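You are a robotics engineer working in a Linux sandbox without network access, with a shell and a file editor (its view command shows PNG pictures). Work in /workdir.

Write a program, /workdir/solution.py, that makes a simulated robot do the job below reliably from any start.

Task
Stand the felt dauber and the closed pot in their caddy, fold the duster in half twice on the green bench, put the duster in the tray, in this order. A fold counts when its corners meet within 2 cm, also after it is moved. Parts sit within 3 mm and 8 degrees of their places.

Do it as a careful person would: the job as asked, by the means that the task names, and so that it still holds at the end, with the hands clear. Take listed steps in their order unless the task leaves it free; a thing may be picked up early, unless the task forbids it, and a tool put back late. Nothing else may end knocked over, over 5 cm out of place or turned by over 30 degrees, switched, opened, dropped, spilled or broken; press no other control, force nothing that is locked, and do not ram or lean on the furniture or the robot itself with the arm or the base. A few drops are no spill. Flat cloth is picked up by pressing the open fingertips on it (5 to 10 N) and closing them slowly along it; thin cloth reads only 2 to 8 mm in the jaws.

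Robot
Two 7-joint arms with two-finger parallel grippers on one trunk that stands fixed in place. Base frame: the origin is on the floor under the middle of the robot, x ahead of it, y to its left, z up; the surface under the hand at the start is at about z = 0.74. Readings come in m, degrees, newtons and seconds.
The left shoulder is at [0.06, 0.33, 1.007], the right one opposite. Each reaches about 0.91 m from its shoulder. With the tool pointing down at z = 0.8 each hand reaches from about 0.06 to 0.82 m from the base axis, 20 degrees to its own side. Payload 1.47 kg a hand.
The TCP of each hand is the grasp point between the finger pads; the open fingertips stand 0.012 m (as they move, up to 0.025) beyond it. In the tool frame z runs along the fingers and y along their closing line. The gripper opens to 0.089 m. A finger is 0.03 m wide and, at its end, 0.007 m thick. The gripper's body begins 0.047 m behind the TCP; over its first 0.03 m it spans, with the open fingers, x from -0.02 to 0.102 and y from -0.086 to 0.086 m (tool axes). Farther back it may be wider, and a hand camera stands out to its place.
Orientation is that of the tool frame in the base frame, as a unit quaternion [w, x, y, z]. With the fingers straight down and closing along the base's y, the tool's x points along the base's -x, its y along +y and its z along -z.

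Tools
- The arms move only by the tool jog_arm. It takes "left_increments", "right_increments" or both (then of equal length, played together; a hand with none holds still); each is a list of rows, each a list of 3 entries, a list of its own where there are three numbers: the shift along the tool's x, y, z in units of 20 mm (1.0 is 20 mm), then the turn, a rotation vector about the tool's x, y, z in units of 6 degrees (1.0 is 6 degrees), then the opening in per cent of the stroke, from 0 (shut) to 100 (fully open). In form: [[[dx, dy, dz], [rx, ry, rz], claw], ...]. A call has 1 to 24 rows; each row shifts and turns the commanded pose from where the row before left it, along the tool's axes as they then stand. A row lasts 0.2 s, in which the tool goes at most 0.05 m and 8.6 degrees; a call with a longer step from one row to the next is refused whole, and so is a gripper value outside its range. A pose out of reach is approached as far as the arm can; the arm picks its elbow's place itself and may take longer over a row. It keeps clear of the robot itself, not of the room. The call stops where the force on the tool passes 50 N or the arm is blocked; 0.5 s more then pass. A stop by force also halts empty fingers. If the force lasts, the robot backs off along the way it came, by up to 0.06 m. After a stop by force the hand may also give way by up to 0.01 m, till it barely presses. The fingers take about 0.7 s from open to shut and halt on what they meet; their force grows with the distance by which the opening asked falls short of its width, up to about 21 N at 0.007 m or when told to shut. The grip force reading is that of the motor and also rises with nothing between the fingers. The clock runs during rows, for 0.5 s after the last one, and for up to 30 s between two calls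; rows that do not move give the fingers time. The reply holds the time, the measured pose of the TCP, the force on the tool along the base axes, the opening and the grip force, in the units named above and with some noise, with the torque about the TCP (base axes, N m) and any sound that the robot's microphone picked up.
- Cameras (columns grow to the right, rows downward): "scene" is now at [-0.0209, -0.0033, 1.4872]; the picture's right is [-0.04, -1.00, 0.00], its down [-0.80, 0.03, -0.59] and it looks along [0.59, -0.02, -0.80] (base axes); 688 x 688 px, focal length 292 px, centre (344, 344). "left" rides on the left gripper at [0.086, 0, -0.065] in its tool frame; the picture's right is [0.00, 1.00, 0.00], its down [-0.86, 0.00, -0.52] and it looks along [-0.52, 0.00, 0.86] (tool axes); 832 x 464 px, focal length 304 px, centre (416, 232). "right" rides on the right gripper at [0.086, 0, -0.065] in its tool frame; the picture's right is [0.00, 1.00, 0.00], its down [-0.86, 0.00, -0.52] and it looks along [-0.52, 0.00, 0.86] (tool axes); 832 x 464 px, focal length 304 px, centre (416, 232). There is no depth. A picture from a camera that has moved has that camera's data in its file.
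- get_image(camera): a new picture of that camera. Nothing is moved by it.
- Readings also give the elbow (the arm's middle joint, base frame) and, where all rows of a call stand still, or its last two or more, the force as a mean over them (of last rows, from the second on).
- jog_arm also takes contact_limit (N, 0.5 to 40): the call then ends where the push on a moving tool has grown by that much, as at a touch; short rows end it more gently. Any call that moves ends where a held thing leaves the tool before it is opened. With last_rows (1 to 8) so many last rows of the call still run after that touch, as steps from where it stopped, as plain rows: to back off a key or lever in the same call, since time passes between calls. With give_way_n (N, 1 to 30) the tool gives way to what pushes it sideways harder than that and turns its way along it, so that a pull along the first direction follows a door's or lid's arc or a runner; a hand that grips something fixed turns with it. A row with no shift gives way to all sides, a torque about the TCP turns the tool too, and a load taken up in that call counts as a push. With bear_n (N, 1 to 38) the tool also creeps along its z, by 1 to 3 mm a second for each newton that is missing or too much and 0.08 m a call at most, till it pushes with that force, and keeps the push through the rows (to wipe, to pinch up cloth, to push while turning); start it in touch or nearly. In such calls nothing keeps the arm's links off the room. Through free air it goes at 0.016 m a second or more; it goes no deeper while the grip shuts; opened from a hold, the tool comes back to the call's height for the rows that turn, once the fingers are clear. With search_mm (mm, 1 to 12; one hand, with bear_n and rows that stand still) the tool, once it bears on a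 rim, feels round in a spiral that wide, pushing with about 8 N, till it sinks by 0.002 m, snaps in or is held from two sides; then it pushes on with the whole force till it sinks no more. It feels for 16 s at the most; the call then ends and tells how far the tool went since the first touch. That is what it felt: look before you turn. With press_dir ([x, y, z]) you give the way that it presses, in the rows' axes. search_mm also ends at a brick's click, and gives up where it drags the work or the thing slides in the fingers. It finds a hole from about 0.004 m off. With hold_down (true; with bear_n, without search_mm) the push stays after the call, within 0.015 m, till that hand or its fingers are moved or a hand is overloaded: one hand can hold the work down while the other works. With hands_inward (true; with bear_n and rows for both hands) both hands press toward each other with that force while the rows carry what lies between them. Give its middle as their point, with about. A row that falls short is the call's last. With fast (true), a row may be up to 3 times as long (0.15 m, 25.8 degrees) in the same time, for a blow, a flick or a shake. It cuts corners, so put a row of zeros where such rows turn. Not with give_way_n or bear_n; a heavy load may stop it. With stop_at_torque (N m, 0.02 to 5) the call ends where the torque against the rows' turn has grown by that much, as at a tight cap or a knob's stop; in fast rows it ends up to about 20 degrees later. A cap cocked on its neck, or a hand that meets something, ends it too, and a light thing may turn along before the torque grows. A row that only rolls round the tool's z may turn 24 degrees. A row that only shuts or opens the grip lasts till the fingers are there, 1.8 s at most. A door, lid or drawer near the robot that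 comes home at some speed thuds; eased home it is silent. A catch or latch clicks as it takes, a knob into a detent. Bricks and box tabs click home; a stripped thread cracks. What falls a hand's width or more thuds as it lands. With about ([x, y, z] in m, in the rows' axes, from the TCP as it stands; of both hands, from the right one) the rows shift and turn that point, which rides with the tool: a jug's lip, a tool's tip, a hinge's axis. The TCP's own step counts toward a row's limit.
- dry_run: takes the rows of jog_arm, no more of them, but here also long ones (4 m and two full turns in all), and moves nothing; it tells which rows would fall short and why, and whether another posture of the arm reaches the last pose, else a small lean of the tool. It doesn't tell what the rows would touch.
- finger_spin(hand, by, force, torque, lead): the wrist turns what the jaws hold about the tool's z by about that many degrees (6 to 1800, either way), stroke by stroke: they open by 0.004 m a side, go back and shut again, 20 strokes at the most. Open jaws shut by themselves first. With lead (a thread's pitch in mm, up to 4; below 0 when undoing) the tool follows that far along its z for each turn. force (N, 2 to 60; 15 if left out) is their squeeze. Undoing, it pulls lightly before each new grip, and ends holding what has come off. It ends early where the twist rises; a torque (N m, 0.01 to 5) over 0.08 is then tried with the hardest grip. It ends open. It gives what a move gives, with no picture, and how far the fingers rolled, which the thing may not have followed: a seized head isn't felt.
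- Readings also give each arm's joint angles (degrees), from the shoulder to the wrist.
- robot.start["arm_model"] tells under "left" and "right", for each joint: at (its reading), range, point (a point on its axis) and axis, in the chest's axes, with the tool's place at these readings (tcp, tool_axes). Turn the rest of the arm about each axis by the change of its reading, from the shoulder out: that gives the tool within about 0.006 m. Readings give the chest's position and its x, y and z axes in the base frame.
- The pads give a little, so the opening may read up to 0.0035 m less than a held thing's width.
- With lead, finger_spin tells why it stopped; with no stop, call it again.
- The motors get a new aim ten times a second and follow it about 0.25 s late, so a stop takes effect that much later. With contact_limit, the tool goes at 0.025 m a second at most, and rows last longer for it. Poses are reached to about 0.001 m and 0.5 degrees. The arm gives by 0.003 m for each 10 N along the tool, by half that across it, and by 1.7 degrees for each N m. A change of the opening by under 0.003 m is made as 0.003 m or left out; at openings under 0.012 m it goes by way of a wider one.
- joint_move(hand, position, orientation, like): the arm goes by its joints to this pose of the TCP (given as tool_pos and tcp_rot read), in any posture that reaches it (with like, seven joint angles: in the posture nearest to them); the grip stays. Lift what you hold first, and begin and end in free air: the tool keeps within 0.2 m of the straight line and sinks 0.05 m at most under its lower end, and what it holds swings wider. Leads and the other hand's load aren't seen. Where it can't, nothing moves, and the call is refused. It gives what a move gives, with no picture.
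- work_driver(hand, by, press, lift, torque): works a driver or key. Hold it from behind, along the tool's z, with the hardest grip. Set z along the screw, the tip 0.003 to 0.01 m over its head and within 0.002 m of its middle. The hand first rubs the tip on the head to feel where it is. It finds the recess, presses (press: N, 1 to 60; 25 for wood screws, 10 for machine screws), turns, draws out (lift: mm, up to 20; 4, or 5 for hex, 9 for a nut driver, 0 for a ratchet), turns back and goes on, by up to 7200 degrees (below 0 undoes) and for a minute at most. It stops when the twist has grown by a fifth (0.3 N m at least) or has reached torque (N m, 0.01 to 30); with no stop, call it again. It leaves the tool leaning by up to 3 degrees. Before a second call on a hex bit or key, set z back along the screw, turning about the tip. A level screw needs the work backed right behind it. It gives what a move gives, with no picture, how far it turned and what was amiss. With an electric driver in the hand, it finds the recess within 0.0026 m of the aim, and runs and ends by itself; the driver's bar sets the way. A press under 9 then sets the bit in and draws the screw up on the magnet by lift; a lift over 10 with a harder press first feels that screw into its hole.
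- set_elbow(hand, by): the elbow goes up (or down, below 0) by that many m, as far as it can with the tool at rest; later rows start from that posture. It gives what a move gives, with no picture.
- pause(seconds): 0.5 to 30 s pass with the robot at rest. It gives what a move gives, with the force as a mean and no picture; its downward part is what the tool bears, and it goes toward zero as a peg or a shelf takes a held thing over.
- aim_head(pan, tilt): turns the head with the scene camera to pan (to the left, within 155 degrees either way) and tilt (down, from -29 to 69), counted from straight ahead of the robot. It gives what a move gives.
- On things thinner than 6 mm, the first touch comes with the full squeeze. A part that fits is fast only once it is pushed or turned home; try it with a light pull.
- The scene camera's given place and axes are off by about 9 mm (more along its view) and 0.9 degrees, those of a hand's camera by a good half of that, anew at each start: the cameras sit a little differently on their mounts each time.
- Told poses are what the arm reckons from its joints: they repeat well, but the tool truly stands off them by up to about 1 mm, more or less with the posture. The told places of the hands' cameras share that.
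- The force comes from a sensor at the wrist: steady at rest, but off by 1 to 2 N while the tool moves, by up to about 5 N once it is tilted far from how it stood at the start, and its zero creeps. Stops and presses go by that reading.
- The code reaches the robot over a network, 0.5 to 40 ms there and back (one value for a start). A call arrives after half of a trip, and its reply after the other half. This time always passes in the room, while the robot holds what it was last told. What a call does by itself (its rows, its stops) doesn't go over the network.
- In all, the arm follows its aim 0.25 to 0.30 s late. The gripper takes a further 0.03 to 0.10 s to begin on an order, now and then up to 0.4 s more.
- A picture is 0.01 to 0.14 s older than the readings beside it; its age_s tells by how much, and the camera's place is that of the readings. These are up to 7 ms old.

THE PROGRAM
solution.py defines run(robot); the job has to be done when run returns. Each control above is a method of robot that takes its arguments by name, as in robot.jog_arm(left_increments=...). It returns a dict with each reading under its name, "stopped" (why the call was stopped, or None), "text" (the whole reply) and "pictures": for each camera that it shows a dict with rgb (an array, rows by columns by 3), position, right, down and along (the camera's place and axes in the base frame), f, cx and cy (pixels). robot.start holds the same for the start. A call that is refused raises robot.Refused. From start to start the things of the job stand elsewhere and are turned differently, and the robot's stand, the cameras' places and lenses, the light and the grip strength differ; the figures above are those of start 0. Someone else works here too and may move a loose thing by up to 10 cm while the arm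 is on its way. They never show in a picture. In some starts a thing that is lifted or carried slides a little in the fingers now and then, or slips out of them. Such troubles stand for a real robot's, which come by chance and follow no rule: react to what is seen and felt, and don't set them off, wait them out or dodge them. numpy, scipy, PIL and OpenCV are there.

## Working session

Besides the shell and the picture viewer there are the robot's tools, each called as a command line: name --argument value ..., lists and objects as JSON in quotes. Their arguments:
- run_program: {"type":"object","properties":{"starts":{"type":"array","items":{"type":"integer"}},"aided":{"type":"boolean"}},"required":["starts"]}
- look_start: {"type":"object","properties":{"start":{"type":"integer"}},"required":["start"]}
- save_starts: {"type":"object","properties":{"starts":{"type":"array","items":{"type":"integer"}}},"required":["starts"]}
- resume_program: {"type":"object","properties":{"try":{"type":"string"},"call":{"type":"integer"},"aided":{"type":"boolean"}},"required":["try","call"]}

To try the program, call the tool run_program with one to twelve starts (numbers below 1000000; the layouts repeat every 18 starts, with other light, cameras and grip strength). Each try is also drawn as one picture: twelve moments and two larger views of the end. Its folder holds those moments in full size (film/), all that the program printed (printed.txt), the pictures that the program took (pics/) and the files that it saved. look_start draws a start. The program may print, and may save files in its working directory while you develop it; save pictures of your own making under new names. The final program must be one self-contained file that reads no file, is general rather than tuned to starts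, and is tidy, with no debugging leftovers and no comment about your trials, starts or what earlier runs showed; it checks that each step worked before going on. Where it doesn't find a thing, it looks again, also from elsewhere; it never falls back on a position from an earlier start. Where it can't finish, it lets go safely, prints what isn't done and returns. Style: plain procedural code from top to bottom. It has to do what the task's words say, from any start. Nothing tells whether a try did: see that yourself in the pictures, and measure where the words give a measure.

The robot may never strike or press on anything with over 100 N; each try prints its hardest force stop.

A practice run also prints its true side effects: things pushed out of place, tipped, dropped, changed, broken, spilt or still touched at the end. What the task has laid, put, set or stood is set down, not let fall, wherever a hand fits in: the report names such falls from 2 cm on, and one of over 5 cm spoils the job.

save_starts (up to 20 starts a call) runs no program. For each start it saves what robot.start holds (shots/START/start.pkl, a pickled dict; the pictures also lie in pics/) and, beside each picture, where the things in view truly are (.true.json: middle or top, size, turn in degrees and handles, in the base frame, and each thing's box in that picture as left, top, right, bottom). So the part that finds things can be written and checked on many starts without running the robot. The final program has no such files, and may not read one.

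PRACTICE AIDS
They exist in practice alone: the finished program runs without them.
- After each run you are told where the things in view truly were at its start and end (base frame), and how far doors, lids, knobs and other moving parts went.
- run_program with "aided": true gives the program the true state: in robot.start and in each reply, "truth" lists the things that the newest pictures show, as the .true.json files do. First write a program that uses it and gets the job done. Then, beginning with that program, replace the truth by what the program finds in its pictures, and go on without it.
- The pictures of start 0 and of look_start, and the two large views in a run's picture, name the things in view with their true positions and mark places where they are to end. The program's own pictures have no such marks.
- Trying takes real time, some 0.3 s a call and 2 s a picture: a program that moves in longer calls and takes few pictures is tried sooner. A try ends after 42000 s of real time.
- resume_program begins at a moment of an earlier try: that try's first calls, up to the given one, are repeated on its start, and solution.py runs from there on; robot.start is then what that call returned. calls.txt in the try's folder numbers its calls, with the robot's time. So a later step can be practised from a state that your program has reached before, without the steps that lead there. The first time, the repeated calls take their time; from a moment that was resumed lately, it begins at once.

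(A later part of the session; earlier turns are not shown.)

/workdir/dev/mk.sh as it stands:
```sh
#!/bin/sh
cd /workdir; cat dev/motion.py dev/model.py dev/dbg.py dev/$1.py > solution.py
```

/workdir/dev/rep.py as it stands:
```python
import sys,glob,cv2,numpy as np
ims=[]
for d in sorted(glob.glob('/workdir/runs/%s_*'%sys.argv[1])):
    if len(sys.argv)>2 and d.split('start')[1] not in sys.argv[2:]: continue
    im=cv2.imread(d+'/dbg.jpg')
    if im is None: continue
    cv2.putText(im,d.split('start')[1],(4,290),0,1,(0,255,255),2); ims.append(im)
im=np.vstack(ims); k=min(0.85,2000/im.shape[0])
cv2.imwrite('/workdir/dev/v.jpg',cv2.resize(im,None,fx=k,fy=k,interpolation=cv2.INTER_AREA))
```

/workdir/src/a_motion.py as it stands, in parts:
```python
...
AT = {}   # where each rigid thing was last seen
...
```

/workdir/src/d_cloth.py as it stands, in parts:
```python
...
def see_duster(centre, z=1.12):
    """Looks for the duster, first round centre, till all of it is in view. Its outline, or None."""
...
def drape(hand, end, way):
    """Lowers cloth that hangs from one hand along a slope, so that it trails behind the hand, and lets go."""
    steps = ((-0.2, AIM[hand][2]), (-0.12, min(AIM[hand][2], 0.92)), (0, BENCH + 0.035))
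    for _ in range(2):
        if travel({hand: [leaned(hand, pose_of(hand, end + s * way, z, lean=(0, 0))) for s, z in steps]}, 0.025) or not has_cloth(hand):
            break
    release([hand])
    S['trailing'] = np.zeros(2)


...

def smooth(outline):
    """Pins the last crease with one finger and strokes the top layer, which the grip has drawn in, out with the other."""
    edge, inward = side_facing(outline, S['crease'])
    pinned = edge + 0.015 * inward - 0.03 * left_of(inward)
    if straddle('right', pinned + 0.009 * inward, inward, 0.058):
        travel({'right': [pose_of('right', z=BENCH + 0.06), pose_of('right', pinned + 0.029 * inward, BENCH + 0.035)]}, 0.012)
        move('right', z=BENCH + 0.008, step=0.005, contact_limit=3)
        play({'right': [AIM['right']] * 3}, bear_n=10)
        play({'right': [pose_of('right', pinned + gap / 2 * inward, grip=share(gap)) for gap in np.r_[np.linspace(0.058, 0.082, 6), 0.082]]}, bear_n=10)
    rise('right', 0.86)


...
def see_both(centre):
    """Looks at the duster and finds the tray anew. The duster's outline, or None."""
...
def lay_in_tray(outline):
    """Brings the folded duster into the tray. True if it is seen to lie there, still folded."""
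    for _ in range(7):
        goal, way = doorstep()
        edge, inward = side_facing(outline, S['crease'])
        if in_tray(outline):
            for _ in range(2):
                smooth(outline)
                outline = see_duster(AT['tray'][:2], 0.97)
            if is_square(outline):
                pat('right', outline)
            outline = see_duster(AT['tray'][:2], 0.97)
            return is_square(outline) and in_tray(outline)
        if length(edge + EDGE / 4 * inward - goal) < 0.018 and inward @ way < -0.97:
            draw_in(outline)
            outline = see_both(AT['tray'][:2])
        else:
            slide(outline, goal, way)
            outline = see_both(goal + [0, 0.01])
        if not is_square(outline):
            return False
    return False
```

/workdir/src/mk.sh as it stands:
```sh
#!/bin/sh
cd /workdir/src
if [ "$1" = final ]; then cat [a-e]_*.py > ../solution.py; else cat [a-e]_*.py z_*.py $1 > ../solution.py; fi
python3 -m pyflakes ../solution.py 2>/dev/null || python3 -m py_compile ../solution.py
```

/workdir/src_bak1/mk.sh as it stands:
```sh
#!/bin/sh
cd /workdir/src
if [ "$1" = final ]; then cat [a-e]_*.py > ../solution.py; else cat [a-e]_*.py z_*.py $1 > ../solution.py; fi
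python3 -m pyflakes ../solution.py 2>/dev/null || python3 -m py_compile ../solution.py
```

resume_program --try "037_start22" --call 191 --aided true

```text
start 22: the program ran to its end; ended at 567 s after 108 calls; force stops 0; side effects: none; picture: runs/061_start22/film.png
truly, at the start (base frame, m): caddy middle [0.517, -0.281, 0.748], turned -90.0 degrees; turned pot middle [0.507, -0.072, 0.759], turned 168.0 degrees; turned lid middle [0.422, -0.22, 0.756], turned -19.0 degrees; felt dauber middle [0.38, -0.343, 0.767], turned 67.0 degrees; duster middle [0.518, 0.072, 0.76], its own corners [[0.546, 0.123, 0.741], [0.608, 0.043, 0.754], [0.413, 0.011, 0.741], [0.496, 0.153, 0.742]], 26% lying open; green bench top [0.69, -0.37, 0.74], turned 180.0 degrees; tray top [0.699, -0.223, 0.745], turned -75.0 degrees; maple pillar middle [0.462, -0.423, 0.822], turned -90.0 degrees; maple pillar middle [0.462, -0.471, 0.822], turned -90.0 degrees; maple pillar middle [0.462, -0.519, 0.822], turned -90.0 degrees; red candle middle [0.408, -0.423, 0.78], turned -90.0 degrees; red candle middle [0.408, -0.471, 0.78], turned -90.0 degrees; maple pillar middle [0.462, -0.567, 0.822], turned -90.0 degrees; red candle middle [0.408, -0.519, 0.78], turned -90.0 degrees; pillar rack middle [0.435, -0.495, 0.752], turned -90.0 degrees; vane wheel middle [0.628, -0.48, 0.763], turned -90.0 degrees
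truly, at the end (base frame, m): caddy middle [0.519, -0.281, 0.748], turned -90.0 degrees; turned pot middle [0.519, -0.253, 0.763], turned 168.0 degrees; turned lid middle [0.519, -0.253, 0.79], turned -19.0 degrees; felt dauber middle [0.519, -0.324, 0.771], turned 67.0 degrees; duster middle [0.699, -0.215, 0.748], its own corners [[0.751, -0.132, 0.757], [0.749, -0.122, 0.747], [0.751, -0.125, 0.746], [0.747, -0.121, 0.746]], 26% lying open; green bench top [0.69, -0.37, 0.74], turned 180.0 degrees; tray top [0.699, -0.223, 0.745], turned -75.0 degrees; tray middle [0.699, -0.223, 0.755], turned -75.0 degrees; postal carton back bottom flap middle [0.441, 0.6, 0.751], turned to 0.0 degrees (shut 90.0, open 0.0); postal carton back wall middle [0.53, 0.6, 0.751], turned to 178.0 degrees (shut 90.0, open 0.0); maple pillar middle [0.462, -0.423, 0.822], turned -90.0 degrees; red tape gun middle [0.554, 0.4, 0.769], turned 0.0 degrees; vane wheel middle [0.628, -0.48, 0.763], turned -90.0 degrees; postal carton back top flap middle [0.619, 0.6, 0.751], turned to 0.0 degrees (shut 90.0, open 0.0); postal carton front bottom flap middle [0.441, 0.75, 0.742], turned to 0.0 degrees (shut 90.0, open 0.0); postal carton left bottom flap middle [0.445, 0.78, 0.748], turned to 0.0 degrees (shut 90.0, open 0.0)
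truly, parts that move: postal carton back bottom flap turns from 90 (shut) to 0 (open) degrees: 0 at the start, 0 to 0 on the way, 0 at the end; postal carton right bottom flap turns from 90 (shut) to 0 (open) degrees: -0 at the start, -0 to -0 on the way, -0 at the end; postal carton back wall turns from 90 (shut) to 0 (open) degrees: 178 at the start, 178 to 178 on the way, 178 at the end; postal carton right wall turns from 90 (shut) to 0 (open) degrees: 2 at the start, 2 to 2 on the way, 2 at the end; postal carton back top flap turns from 90 (shut) to 0 (open) degrees: 0 at the start, 0 to 0 on the way, 0 at the end; postal carton front bottom flap turns from 90 (shut) to 0 (open) degrees: 0 at the start, 0 to 0 on the way, 0 at the end; postal carton left bottom flap turns from 90 (shut) to 0 (open) degrees: 0 at the start, 0 to 0 on the way, 0 at the end; postal carton left wall turns from 90 (shut) to 0 (open) degrees: 2 at the start, 2 to 2 on the way, 2 at the end
```

```bash
cd /workdir; cat runs/061*/log.txt | cut -c1-200; cd dev; python3 rep.py 061
```

```text
t372 T A1.01 311x314 s13 
t399   span 279 [2.0, 2.0]
t406 FOLD_SHEET  
t416 T A0.53 158x319 s4 gap 8,14 top 14 (522 -75 1)(527 -65 10)(527 242 9)(525 241 1)
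t428  pinch_edge True w7.9 lean [0. 3.] gap 8,28 top 30 (510 -68 7)(518 -54 30)(526 236 9)(524 235 1)
t438 FOLD_STRIP  
t443 T A0.26 158x160 s4 gap 20 top 20 (519 235 20)(525 241 5)(526 237 2)(524 236 1)
t464 PAT  gap 12
t478 SLIDE  
t484 T A0.26 158x160 s14 gap 13 top 16 (689 89 13)(693 94 2)(694 90 1)(692 88 1)
t488 T A0.26 159x161 s6 gap 13 top 16 (689 89 13)(693 94 2)(694 90 1)(692 88 1)
t488  find tray (700 -224) 15 sc0.84 err(1 -1) 
t508  pinch_edge True w12.1 lean [-1.  4.] gap 13 top 30 (693 94 12)(694 102 2)(695 99 1)(693 96 1)
t516 DRAW_IN  
t521 T A0.28 164x164 s10 gap 23 top 29 (756 -148 17)(748 -132 9)(751 -135 7)(746 -130 6)
t521  find tray (699 -222) 15 sc0.95 err(0 1) 
t534 SMOOTH  
t539 T A0.27 160x163 s4 gap 19 top 20 (748 -133 19)(744 -123 7)(747 -125 6)(742 -121 6)
t560 PAT  gap 16
t567 T A0.27 160x162 s3 gap 16 top 19 (751 -132 17)(749 -122 7)(751 -125 6)(747 -121 6)
t567 LAY_IN_TRAY True 
```

View /workdir/dev/v.jpg

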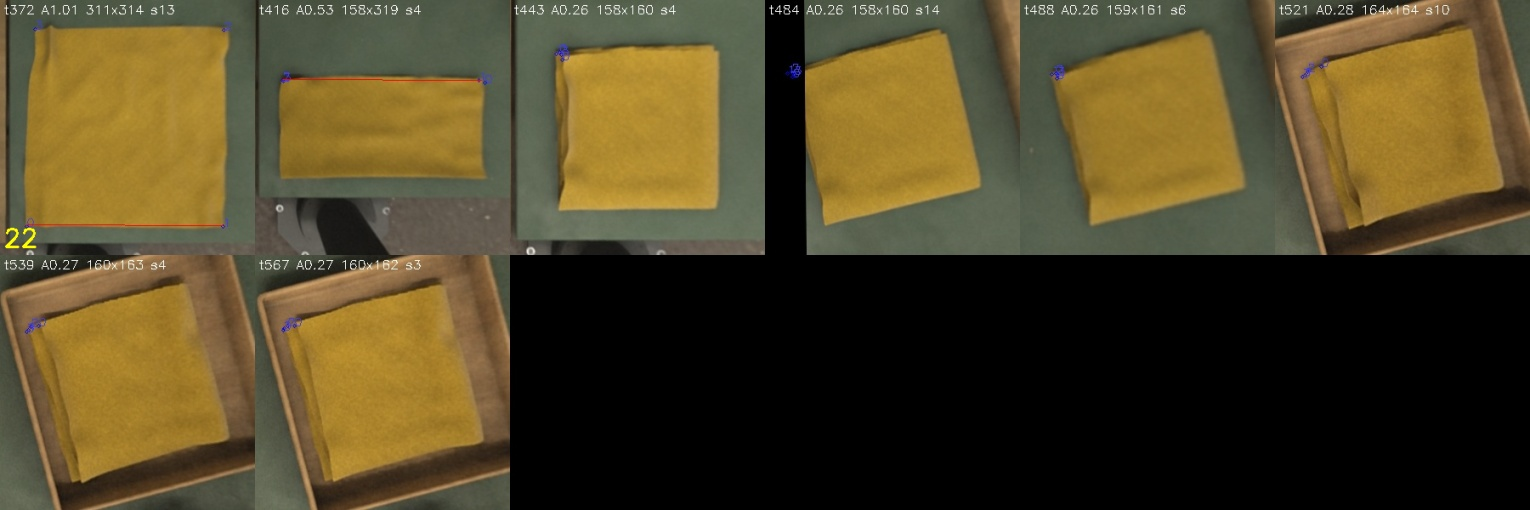

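```bash
cd /workdir/src; python3 - <<'EOF'
s=open('d_cloth.py').read()
s=s.replace("see_both(goal + 0.06 * way)","see_both(goal + [0, 0.01])")
s=s.replace('''            smooth(outline)
            outline = see_duster(AT['tray'][:2], 0.97)
''','''            for _ in range(2):
                smooth(outline)
                outline = see_duster(AT['tray'][:2], 0.97)
''')
open('d_cloth.py','w').write(s)
EOF
./mk.sh
```

```text
(no output)
```

run_program --starts '[20,21,27,30,36,26]' --aided true

```text
start 20: the program ran to its end; ended at 1131 s after 578 calls; force stops 0; side effects: none; picture: runs/062_start20/film.png
truly, at the start (base frame, m): caddy middle [0.46, -0.245, 0.748], turned -75.0 degrees; turned pot middle [0.45, -0.071, 0.759], turned 76.0 degrees; turned lid middle [0.348, -0.209, 0.756], turned -109.0 degrees; felt dauber middle [0.335, -0.069, 0.767], turned -178.0 degrees; duster middle [0.507, 0.125, 0.756], its own corners [[0.525, 0.175, 0.741], [0.609, 0.163, 0.755], [0.42, 0.036, 0.741], [0.459, 0.19, 0.741]], 27% lying open; green bench top [0.64, -0.32, 0.74], turned 180.0 degrees; tray top [0.649, -0.207, 0.745], turned -81.0 degrees; maple pillar middle [0.412, -0.373, 0.822], turned -90.0 degrees; maple pillar middle [0.412, -0.421, 0.822], turned -90.0 degrees; vane wheel middle [0.578, -0.43, 0.763], turned -90.0 degrees; tray middle [0.649, -0.207, 0.755], turned -81.0 degrees; maple pillar middle [0.412, -0.469, 0.822], turned -90.0 degrees; maple pillar middle [0.412, -0.517, 0.822], turned -90.0 degrees; red candle middle [0.358, -0.373, 0.78], turned -90.0 degrees; red candle middle [0.358, -0.421, 0.78], turned -90.0 degrees; pillar rack middle [0.385, -0.445, 0.752], turned -90.0 degrees
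truly, at the end (base frame, m): caddy middle [0.46, -0.245, 0.748], turned -74.0 degrees; turned pot middle [0.452, -0.218, 0.763], turned 78.0 degrees; turned lid middle [0.453, -0.218, 0.79], turned -109.0 degrees; felt dauber middle [0.471, -0.286, 0.771], turned -178.0 degrees; duster middle [0.435, 0.103, 0.755], its own corners [[0.499, 0.076, 0.748], [0.533, 0.113, 0.741], [0.545, 0.097, 0.741], [0.528, 0.08, 0.741]], 19% lying open; green bench top [0.64, -0.32, 0.74], turned 180.0 degrees; tray top [0.649, -0.207, 0.745], turned -81.0 degrees; maple pillar middle [0.412, -0.517, 0.822], turned -90.0 degrees; maple pillar middle [0.412, -0.469, 0.822], turned -90.0 degrees; maple pillar middle [0.412, -0.421, 0.822], turned -90.0 degrees; turned tree middle [0.358, -0.596, 0.783], turned -90.0 degrees; red candle middle [0.358, -0.517, 0.78], turned -90.0 degrees; turned tree middle [0.358, -0.643, 0.783], turned -90.0 degrees; red candle middle [0.358, -0.469, 0.78], turned -90.0 degrees; maple pillar middle [0.412, -0.373, 0.822], turned -90.0 degrees; fan shaft middle [0.358, -0.784, 0.825], turned -90.0 degrees
truly, parts that move: postal carton right bottom flap turns from 90 (shut) to 0 (open) degrees: -0 at the start, -0 to -0 on the way, -0 at the end; postal carton back bottom flap turns from 90 (shut) to 0 (open) degrees: 0 at the start, 0 to 0 on the way, 0 at the end; postal carton right wall turns from 90 (shut) to 0 (open) degrees: 2 at the start, 2 to 2 on the way, 2 at the end; postal carton back wall turns from 90 (shut) to 0 (open) degrees: 178 at the start, 178 to 178 on the way, 178 at the end; postal carton right top flap turns from 90 (shut) to 0 (open) degrees: -0 at the start, -0 to -0 on the way, -0 at the end; postal carton back top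 flap turns from 90 (shut) to 0 (open) degrees: 0 at the start, 0 to 0 on the way, 0 at the end; postal carton front bottom flap turns from 90 (shut) to 0 (open) degrees: 0 at the start, 0 to 0 on the way, 0 at the end; postal carton left bottom flap turns from 90 (shut) to 0 (open) degrees: 0 at the start, 0 to 0 on the way, 0 at the end
Not done: the duster is not folded and not in the tray.

start 21: the program ran to its end; ended at 1560 s after 784 calls; force stops 0; side effects: none; picture: runs/062_start21/film.png
truly, at the start (base frame, m): caddy middle [0.4, -0.1, 0.748], turned -90.0 degrees; turned pot middle [0.301, -0.05, 0.759], turned 38.0 degrees; turned lid middle [0.372, 0.063, 0.756], turned -110.0 degrees; felt dauber middle [0.384, -0.203, 0.767], turned 22.0 degrees; duster middle [0.463, 0.233, 0.756], its own corners [[0.508, 0.251, 0.741], [0.549, 0.168, 0.761], [0.335, 0.225, 0.741], [0.469, 0.322, 0.741]], 29% lying open; green bench top [0.59, -0.22, 0.74], turned 180.0 degrees; tray top [0.589, -0.086, 0.745], turned -80.0 degrees; maple pillar middle [0.362, -0.273, 0.822], turned -90.0 degrees; maple pillar middle [0.362, -0.321, 0.822], turned -90.0 degrees; red candle middle [0.308, -0.273, 0.78], turned -90.0 degrees; maple pillar middle [0.362, -0.369, 0.822], turned -90.0 degrees; red candle middle [0.308, -0.321, 0.78], turned -90.0 degrees; vane wheel middle [0.528, -0.33, 0.763], turned -90.0 degrees; tray middle [0.589, -0.086, 0.755], turned -80.0 degrees; maple pillar middle [0.362, -0.417, 0.822], turned -90.0 degrees; pillar rack middle [0.335, -0.345, 0.752], turned -90.0 degrees
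truly, at the end (base frame, m): caddy middle [0.4, -0.1, 0.748], turned -90.0 degrees; turned pot middle [0.401, -0.071, 0.763], turned 40.0 degrees; turned lid middle [0.401, -0.071, 0.79], turned -105.0 degrees; felt dauber middle [0.4, -0.143, 0.771], turned 20.0 degrees; duster middle [0.592, -0.077, 0.748], its own corners [[0.653, 0.008, 0.753], [0.649, 0.007, 0.752], [0.65, 0.001, 0.754], [0.635, -0.014, 0.755]], 26% lying open; green bench top [0.59, -0.22, 0.74], turned 180.0 degrees; tray top [0.589, -0.087, 0.745], turned -81.0 degrees; fan shaft middle [0.308, -0.684, 0.825], turned -90.0 degrees; maple pillar middle [0.362, -0.417, 0.822], turned -90.0 degrees; red tape gun middle [0.454, 0.55, 0.769], turned 0.0 degrees; turned tree middle [0.308, -0.543, 0.783], turned -90.0 degrees; turned tree middle [0.308, -0.59, 0.783], turned -90.0 degrees; turned tree middle [0.308, -0.496, 0.783], turned -90.0 degrees; turned tree middle [0.308, -0.637, 0.783], turned -90.0 degrees; maple pillar middle [0.362, -0.369, 0.822], turned -90.0 degrees; pyramid base middle [0.495, -0.54, 0.755], turned -90.0 degrees
truly, parts that move: postal carton back wall turns from 90 (shut) to 0 (open) degrees: 178 at the start, 178 to 178 on the way, 178 at the end; postal carton back bottom flap turns from 90 (shut) to 0 (open) degrees: 0 at the start, 0 to 0 on the way, 0 at the end; postal carton back top flap turns from 90 (shut) to 0 (open) degrees: 0 at the start, 0 to 0 on the way, 0 at the end
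Done.

start 27: the program ran to its end; ended at 925 s after 462 calls; force stops 0; side effects: none; picture: runs/062_start27/film.png
truly, at the start (base frame, m): caddy middle [0.55, -0.15, 0.748], turned -90.0 degrees; turned pot middle [0.454, -0.072, 0.759], turned 52.0 degrees; turned lid middle [0.629, 0.04, 0.756], turned -150.0 degrees; felt dauber middle [0.463, -0.211, 0.767], turned 125.0 degrees; duster middle [0.57, 0.16, 0.759], its own corners [[0.598, 0.207, 0.743], [0.664, 0.144, 0.766], [0.479, 0.098, 0.741], [0.52, 0.248, 0.743]], 28% lying open; green bench top [0.74, -0.27, 0.74], turned 180.0 degrees; tray top [0.726, -0.149, 0.745], turned -101.0 degrees; maple pillar middle [0.512, -0.323, 0.822], turned -90.0 degrees; red candle middle [0.458, -0.323, 0.78], turned -90.0 degrees; maple pillar middle [0.512, -0.371, 0.822], turned -90.0 degrees; red candle middle [0.458, -0.371, 0.78], turned -90.0 degrees; maple pillar middle [0.512, -0.419, 0.822], turned -90.0 degrees; red candle middle [0.458, -0.419, 0.78], turned -90.0 degrees; pillar rack middle [0.485, -0.395, 0.752], turned -90.0 degrees; maple pillar middle [0.512, -0.467, 0.822], turned -90.0 degrees; red candle middle [0.458, -0.467, 0.78], turned -90.0 degrees
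truly, at the end (base frame, m): caddy middle [0.55, -0.151, 0.748], turned -89.0 degrees; turned pot middle [0.55, -0.123, 0.763], turned 50.0 degrees; turned lid middle [0.55, -0.123, 0.79], turned -149.0 degrees; felt dauber middle [0.55, -0.194, 0.771], turned 125.0 degrees; duster middle [0.529, 0.171, 0.742], its own corners [[0.661, 0.33, 0.741], [0.488, 0.318, 0.741], [0.487, 0.015, 0.741], [0.662, 0.032, 0.746]], 77% lying open; green bench top [0.74, -0.27, 0.74], turned 180.0 degrees; tray top [0.726, -0.149, 0.745], turned -101.0 degrees; fan shaft middle [0.458, -0.734, 0.825], turned -90.0 degrees; maple pillar middle [0.512, -0.467, 0.822], turned -90.0 degrees; turned tree middle [0.458, -0.546, 0.783], turned -90.0 degrees; turned tree middle [0.458, -0.593, 0.783], turned -90.0 degrees; turned tree middle [0.458, -0.64, 0.783], turned -90.0 degrees; maple pillar middle [0.512, -0.419, 0.822], turned -90.0 degrees; red candle middle [0.458, -0.467, 0.78], turned -90.0 degrees; turned tree middle [0.458, -0.687, 0.783], turned -90.0 degrees; tree rack middle [0.458, -0.64, 0.765], turned -90.0 degrees
truly, parts that move: postal carton back bottom flap turns from 90 (shut) to 0 (open) degrees: 0 at the start, 0 to 0 on the way, 0 at the end; postal carton back wall turns from 90 (shut) to 0 (open) degrees: 178 at the start, 178 to 178 on the way, 178 at the end; postal carton back top flap turns from 90 (shut) to 0 (open) degrees: 0 at the start, 0 to 0 on the way, 0 at the end; postal carton front bottom flap turns from 90 (shut) to 0 (open) degrees: 0 at the start, 0 to 0 on the way, 0 at the end
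Not done: the duster is not folded and not in the tray.

start 30: the program ran to its end; ended at 1079 s after 583 calls; force stops 0; side effects: none; picture: runs/062_start30/film.png
truly, at the start (base frame, m): caddy middle [0.362, -0.191, 0.748], turned -90.0 degrees; turned pot middle [0.374, -0.062, 0.759], turned 154.0 degrees; turned lid middle [0.27, -0.208, 0.756], turned 119.0 degrees; felt dauber middle [0.294, -0.285, 0.767], turned 69.0 degrees; duster middle [0.426, 0.143, 0.76], its own corners [[0.452, 0.2, 0.741], [0.522, 0.138, 0.761], [0.326, 0.075, 0.741], [0.396, 0.222, 0.741]], 27% lying open; green bench top [0.54, -0.32, 0.74], turned 180.0 degrees; tray top [0.554, -0.215, 0.745], turned -93.0 degrees; maple pillar middle [0.312, -0.373, 0.822], turned -90.0 degrees; maple pillar middle [0.312, -0.421, 0.822], turned -90.0 degrees; maple pillar middle [0.312, -0.469, 0.822], turned -90.0 degrees; maple pillar middle [0.312, -0.517, 0.822], turned -90.0 degrees; red candle middle [0.258, -0.373, 0.78], turned -90.0 degrees; vane wheel middle [0.478, -0.43, 0.763], turned -90.0 degrees; red candle middle [0.258, -0.421, 0.78], turned -90.0 degrees; pillar rack middle [0.285, -0.445, 0.752], turned -90.0 degrees; red candle middle [0.258, -0.469, 0.78], turned -90.0 degrees
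truly, at the end (base frame, m): caddy middle [0.362, -0.191, 0.748], turned -90.0 degrees; turned pot middle [0.362, -0.163, 0.763], turned 154.0 degrees; turned lid middle [0.361, -0.163, 0.79], turned 119.0 degrees; felt dauber middle [0.363, -0.234, 0.771], turned 69.0 degrees; duster middle [0.56, -0.205, 0.748], its own corners [[0.636, -0.13, 0.75], [0.628, -0.13, 0.757], [0.631, -0.14, 0.757], [0.634, -0.129, 0.746]], 25% lying open; green bench top [0.54, -0.32, 0.74], turned 180.0 degrees; tray top [0.554, -0.215, 0.745], turned -93.0 degrees; maple pillar middle [0.312, -0.517, 0.822], turned -90.0 degrees; maple pillar middle [0.312, -0.469, 0.822], turned -90.0 degrees; maple pillar middle [0.312, -0.421, 0.822], turned -90.0 degrees; red tape gun middle [0.404, 0.45, 0.769], turned 0.0 degrees; pyramid base middle [0.445, -0.64, 0.755], turned -90.0 degrees; postal carton right wall middle [0.38, 0.62, 0.744], turned to 2.0 degrees (shut 90.0, open 0.0); postal carton back wall middle [0.38, 0.65, 0.751], turned to 178.0 degrees (shut 90.0, open 0.0); maple pillar middle [0.312, -0.373, 0.822], turned -90.0 degrees; postal carton back top flap middle [0.469, 0.65, 0.751], turned to 0.0 degrees (shut 90.0, open 0.0)
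truly, parts that move: postal carton right wall turns from 90 (shut) to 0 (open) degrees: 2 at the start, 2 to 2 on the way, 2 at the end; postal carton back wall turns from 90 (shut) to 0 (open) degrees: 178 at the start, 178 to 178 on the way, 178 at the end; postal carton back top flap turns from 90 (shut) to 0 (open) degrees: 0 at the start, 0 to 0 on the way, 0 at the end; postal carton right bottom flap turns from 90 (shut) to 0 (open) degrees: -0 at the start, -0 to -0 on the way, -0 at the end; postal carton back bottom flap turns from 90 (shut) to 0 (open) degrees: 0 at the start, 0 to 0 on the way, 0 at the end; postal carton left wall turns from 90 (shut) to 0 (open) degrees: 2 at the start, 2 to 2 on the way, 2 at the end; postal carton left top flap turns from 90 (shut) to 0 (open) degrees: 0 at the start, 0 to 0 on the way, 0 at the end; postal carton front bottom flap turns from 90 (shut) to 0 (open) degrees: 0 at the start, 0 to 0 on the way, 0 at the end
Done.

start 36: the program ran to its end; ended at 1262 s after 606 calls; force stops 0; side effects: none; picture: runs/062_start36/film.png
truly, at the start (base frame, m): caddy middle [0.496, -0.263, 0.748], turned -86.0 degrees; turned pot middle [0.501, -0.103, 0.759], turned -87.0 degrees; turned lid middle [0.41, -0.083, 0.756], turned -51.0 degrees; felt dauber middle [0.403, -0.231, 0.767], turned -127.0 degrees; duster middle [0.547, 0.089, 0.759], its own corners [[0.579, 0.126, 0.743], [0.646, 0.093, 0.761], [0.447, 0.03, 0.741], [0.511, 0.157, 0.744]], 25% lying open; green bench top [0.69, -0.37, 0.74], turned 180.0 degrees; tray top [0.69, -0.236, 0.745], turned -115.0 degrees; maple pillar middle [0.462, -0.423, 0.822], turned -90.0 degrees; maple pillar middle [0.462, -0.471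, 0.822], turned -90.0 degrees; red candle middle [0.408, -0.423, 0.78], turned -90.0 degrees; red candle middle [0.408, -0.471, 0.78], turned -90.0 degrees; maple pillar middle [0.462, -0.519, 0.822], turned -90.0 degrees; pillar rack middle [0.435, -0.495, 0.752], turned -90.0 degrees; red candle middle [0.408, -0.519, 0.78], turned -90.0 degrees; maple pillar middle [0.462, -0.567, 0.822], turned -90.0 degrees; tray middle [0.69, -0.236, 0.755], turned -115.0 degrees
truly, at the end (base frame, m): caddy middle [0.496, -0.264, 0.748], turned -86.0 degrees; turned pot middle [0.495, -0.236, 0.763], turned -88.0 degrees; turned lid middle [0.495, -0.236, 0.79], turned -53.0 degrees; felt dauber middle [0.499, -0.307, 0.771], turned -126.0 degrees; duster middle [0.509, 0.082, 0.743], its own corners [[0.656, -0.07, 0.741], [0.407, -0.07, 0.741], [0.366, 0.237, 0.741], [0.656, 0.228, 0.75]], 89% lying open; green bench top [0.69, -0.37, 0.74], turned 180.0 degrees; tray top [0.69, -0.236, 0.745], turned -115.0 degrees; maple pillar middle [0.462, -0.567, 0.822], turned -90.0 degrees; maple pillar middle [0.462, -0.519, 0.822], turned -90.0 degrees; maple pillar middle [0.462, -0.471, 0.822], turned -90.0 degrees; maple pillar middle [0.462, -0.423, 0.822], turned -90.0 degrees; red candle middle [0.408, -0.567, 0.78], turned -90.0 degrees; red candle middle [0.408, -0.519, 0.78], turned -90.0 degrees; turned tree middle [0.408, -0.646, 0.783], turned -90.0 degrees; red candle middle [0.408, -0.471, 0.78], turned -90.0 degrees; turned tree middle [0.408, -0.693, 0.783], turned -90.0 degrees
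truly, parts that move: postal carton back bottom flap turns from 90 (shut) to 0 (open) degrees: 0 at the start, 0 to 0 on the way, 0 at the end; postal carton right bottom flap turns from 90 (shut) to 0 (open) degrees: -0 at the start, -0 to -0 on the way, -0 at the end; postal carton back wall turns from 90 (shut) to 0 (open) degrees: 178 at the start, 178 to 178 on the way, 178 at the end; postal carton back top flap turns from 90 (shut) to 0 (open) degrees: 0 at the start, 0 to 0 on the way, 0 at the end; postal carton front bottom flap turns from 90 (shut) to 0 (open) degrees: 0 at the start, 0 to 0 on the way, 0 at the end; postal carton left bottom flap turns from 90 (shut) to 0 (open) degrees: 0 at the start, 0 to 0 on the way, 0 at the end; postal carton left wall turns from 90 (shut) to 0 (open) degrees: 2 at the start, 2 to 2 on the way, 2 at the end; postal carton left top flap turns from 90 (shut) to 0 (open) degrees: 0 at the start, 0 to 0 on the way, 0 at the end
Not done: the duster is not folded and not in the tray.

start 26: the program ran to its end; ended at 950 s after 445 calls; force stops 0; side effects: none; picture: runs/062_start26/film.png
truly, at the start (base frame, m): caddy middle [0.556, -0.334, 0.748], turned -90.0 degrees; turned pot middle [0.569, -0.099, 0.759], turned 23.0 degrees; turned lid middle [0.452, -0.361, 0.756], turned -164.0 degrees; felt dauber middle [0.513, -0.217, 0.767], turned -41.0 degrees; duster middle [0.57, 0.064, 0.757], its own corners [[0.614, 0.089, 0.741], [0.664, 0.023, 0.756], [0.46, 0.037, 0.741], [0.566, 0.152, 0.741]], 29% lying open; green bench top [0.74, -0.42, 0.74], turned -180.0 degrees; tray top [0.739, -0.305, 0.745], turned -83.0 degrees; maple pillar middle [0.512, -0.473, 0.822], turned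 -90.0 degrees; maple pillar middle [0.512, -0.521, 0.822], turned -90.0 degrees; red candle middle [0.458, -0.473, 0.78], turned -90.0 degrees; red candle middle [0.458, -0.521, 0.78], turned -90.0 degrees; maple pillar middle [0.512, -0.569, 0.822], turned -90.0 degrees; red candle middle [0.458, -0.569, 0.78], turned -90.0 degrees; maple pillar middle [0.512, -0.617, 0.822], turned -90.0 degrees; pillar rack middle [0.485, -0.545, 0.752], turned -90.0 degrees; red candle middle [0.458, -0.617, 0.78], turned -90.0 degrees
truly, at the end (base frame, m): caddy middle [0.557, -0.334, 0.748], turned -90.0 degrees; turned pot middle [0.558, -0.306, 0.763], turned 24.0 degrees; turned lid middle [0.558, -0.306, 0.79], turned -165.0 degrees; felt dauber middle [0.558, -0.377, 0.771], turned -41.0 degrees; duster middle [0.559, -0.006, 0.744], its own corners [[0.415, 0.154, 0.741], [0.708, 0.124, 0.756], [0.703, -0.165, 0.741], [0.425, -0.136, 0.74]], 89% lying open; green bench top [0.74, -0.42, 0.74], turned -180.0 degrees; tray top [0.739, -0.305, 0.745], turned -83.0 degrees; maple pillar middle [0.512, -0.569, 0.822], turned -90.0 degrees; maple pillar middle [0.512, -0.521, 0.822], turned -90.0 degrees; maple pillar middle [0.512, -0.617, 0.822], turned -90.0 degrees; maple pillar middle [0.512, -0.473, 0.822], turned -90.0 degrees; red candle middle [0.458, -0.569, 0.78], turned -90.0 degrees; red candle middle [0.458, -0.521, 0.78], turned -90.0 degrees; red candle middle [0.458, -0.617, 0.78], turned -90.0 degrees; red candle middle [0.458, -0.473, 0.78], turned -90.0 degrees; turned tree middle [0.458, -0.696, 0.783], turned -90.0 degrees
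truly, parts that move: postal carton right bottom flap turns from 90 (shut) to 0 (open) degrees: -0 at the start, -0 to -0 on the way, -0 at the end; postal carton back bottom flap turns from 90 (shut) to 0 (open) degrees: 0 at the start, 0 to 0 on the way, 0 at the end; postal carton back wall turns from 90 (shut) to 0 (open) degrees: 178 at the start, 178 to 178 on the way, 178 at the end; postal carton front bottom flap turns from 90 (shut) to 0 (open) degrees: 0 at the start, 0 to 0 on the way, 0 at the end; postal carton left bottom flap turns from 90 (shut) to 0 (open) degrees: 0 at the start, 0 to 0 on the way, 0 at the end; postal carton left wall turns from 90 (shut) to 0 (open) degrees: 2 at the start, 2 to 2 on the way, 2 at the end; postal carton back top flap turns from 90 (shut) to 0 (open) degrees: 0 at the start, 0 to 0 on the way, 0 at the end; postal carton left top flap turns from 90 (shut) to 0 (open) degrees: 0 at the start, 0 to 0 on the way, 0 at the end
Not done: the duster is not folded and not in the tray.
```

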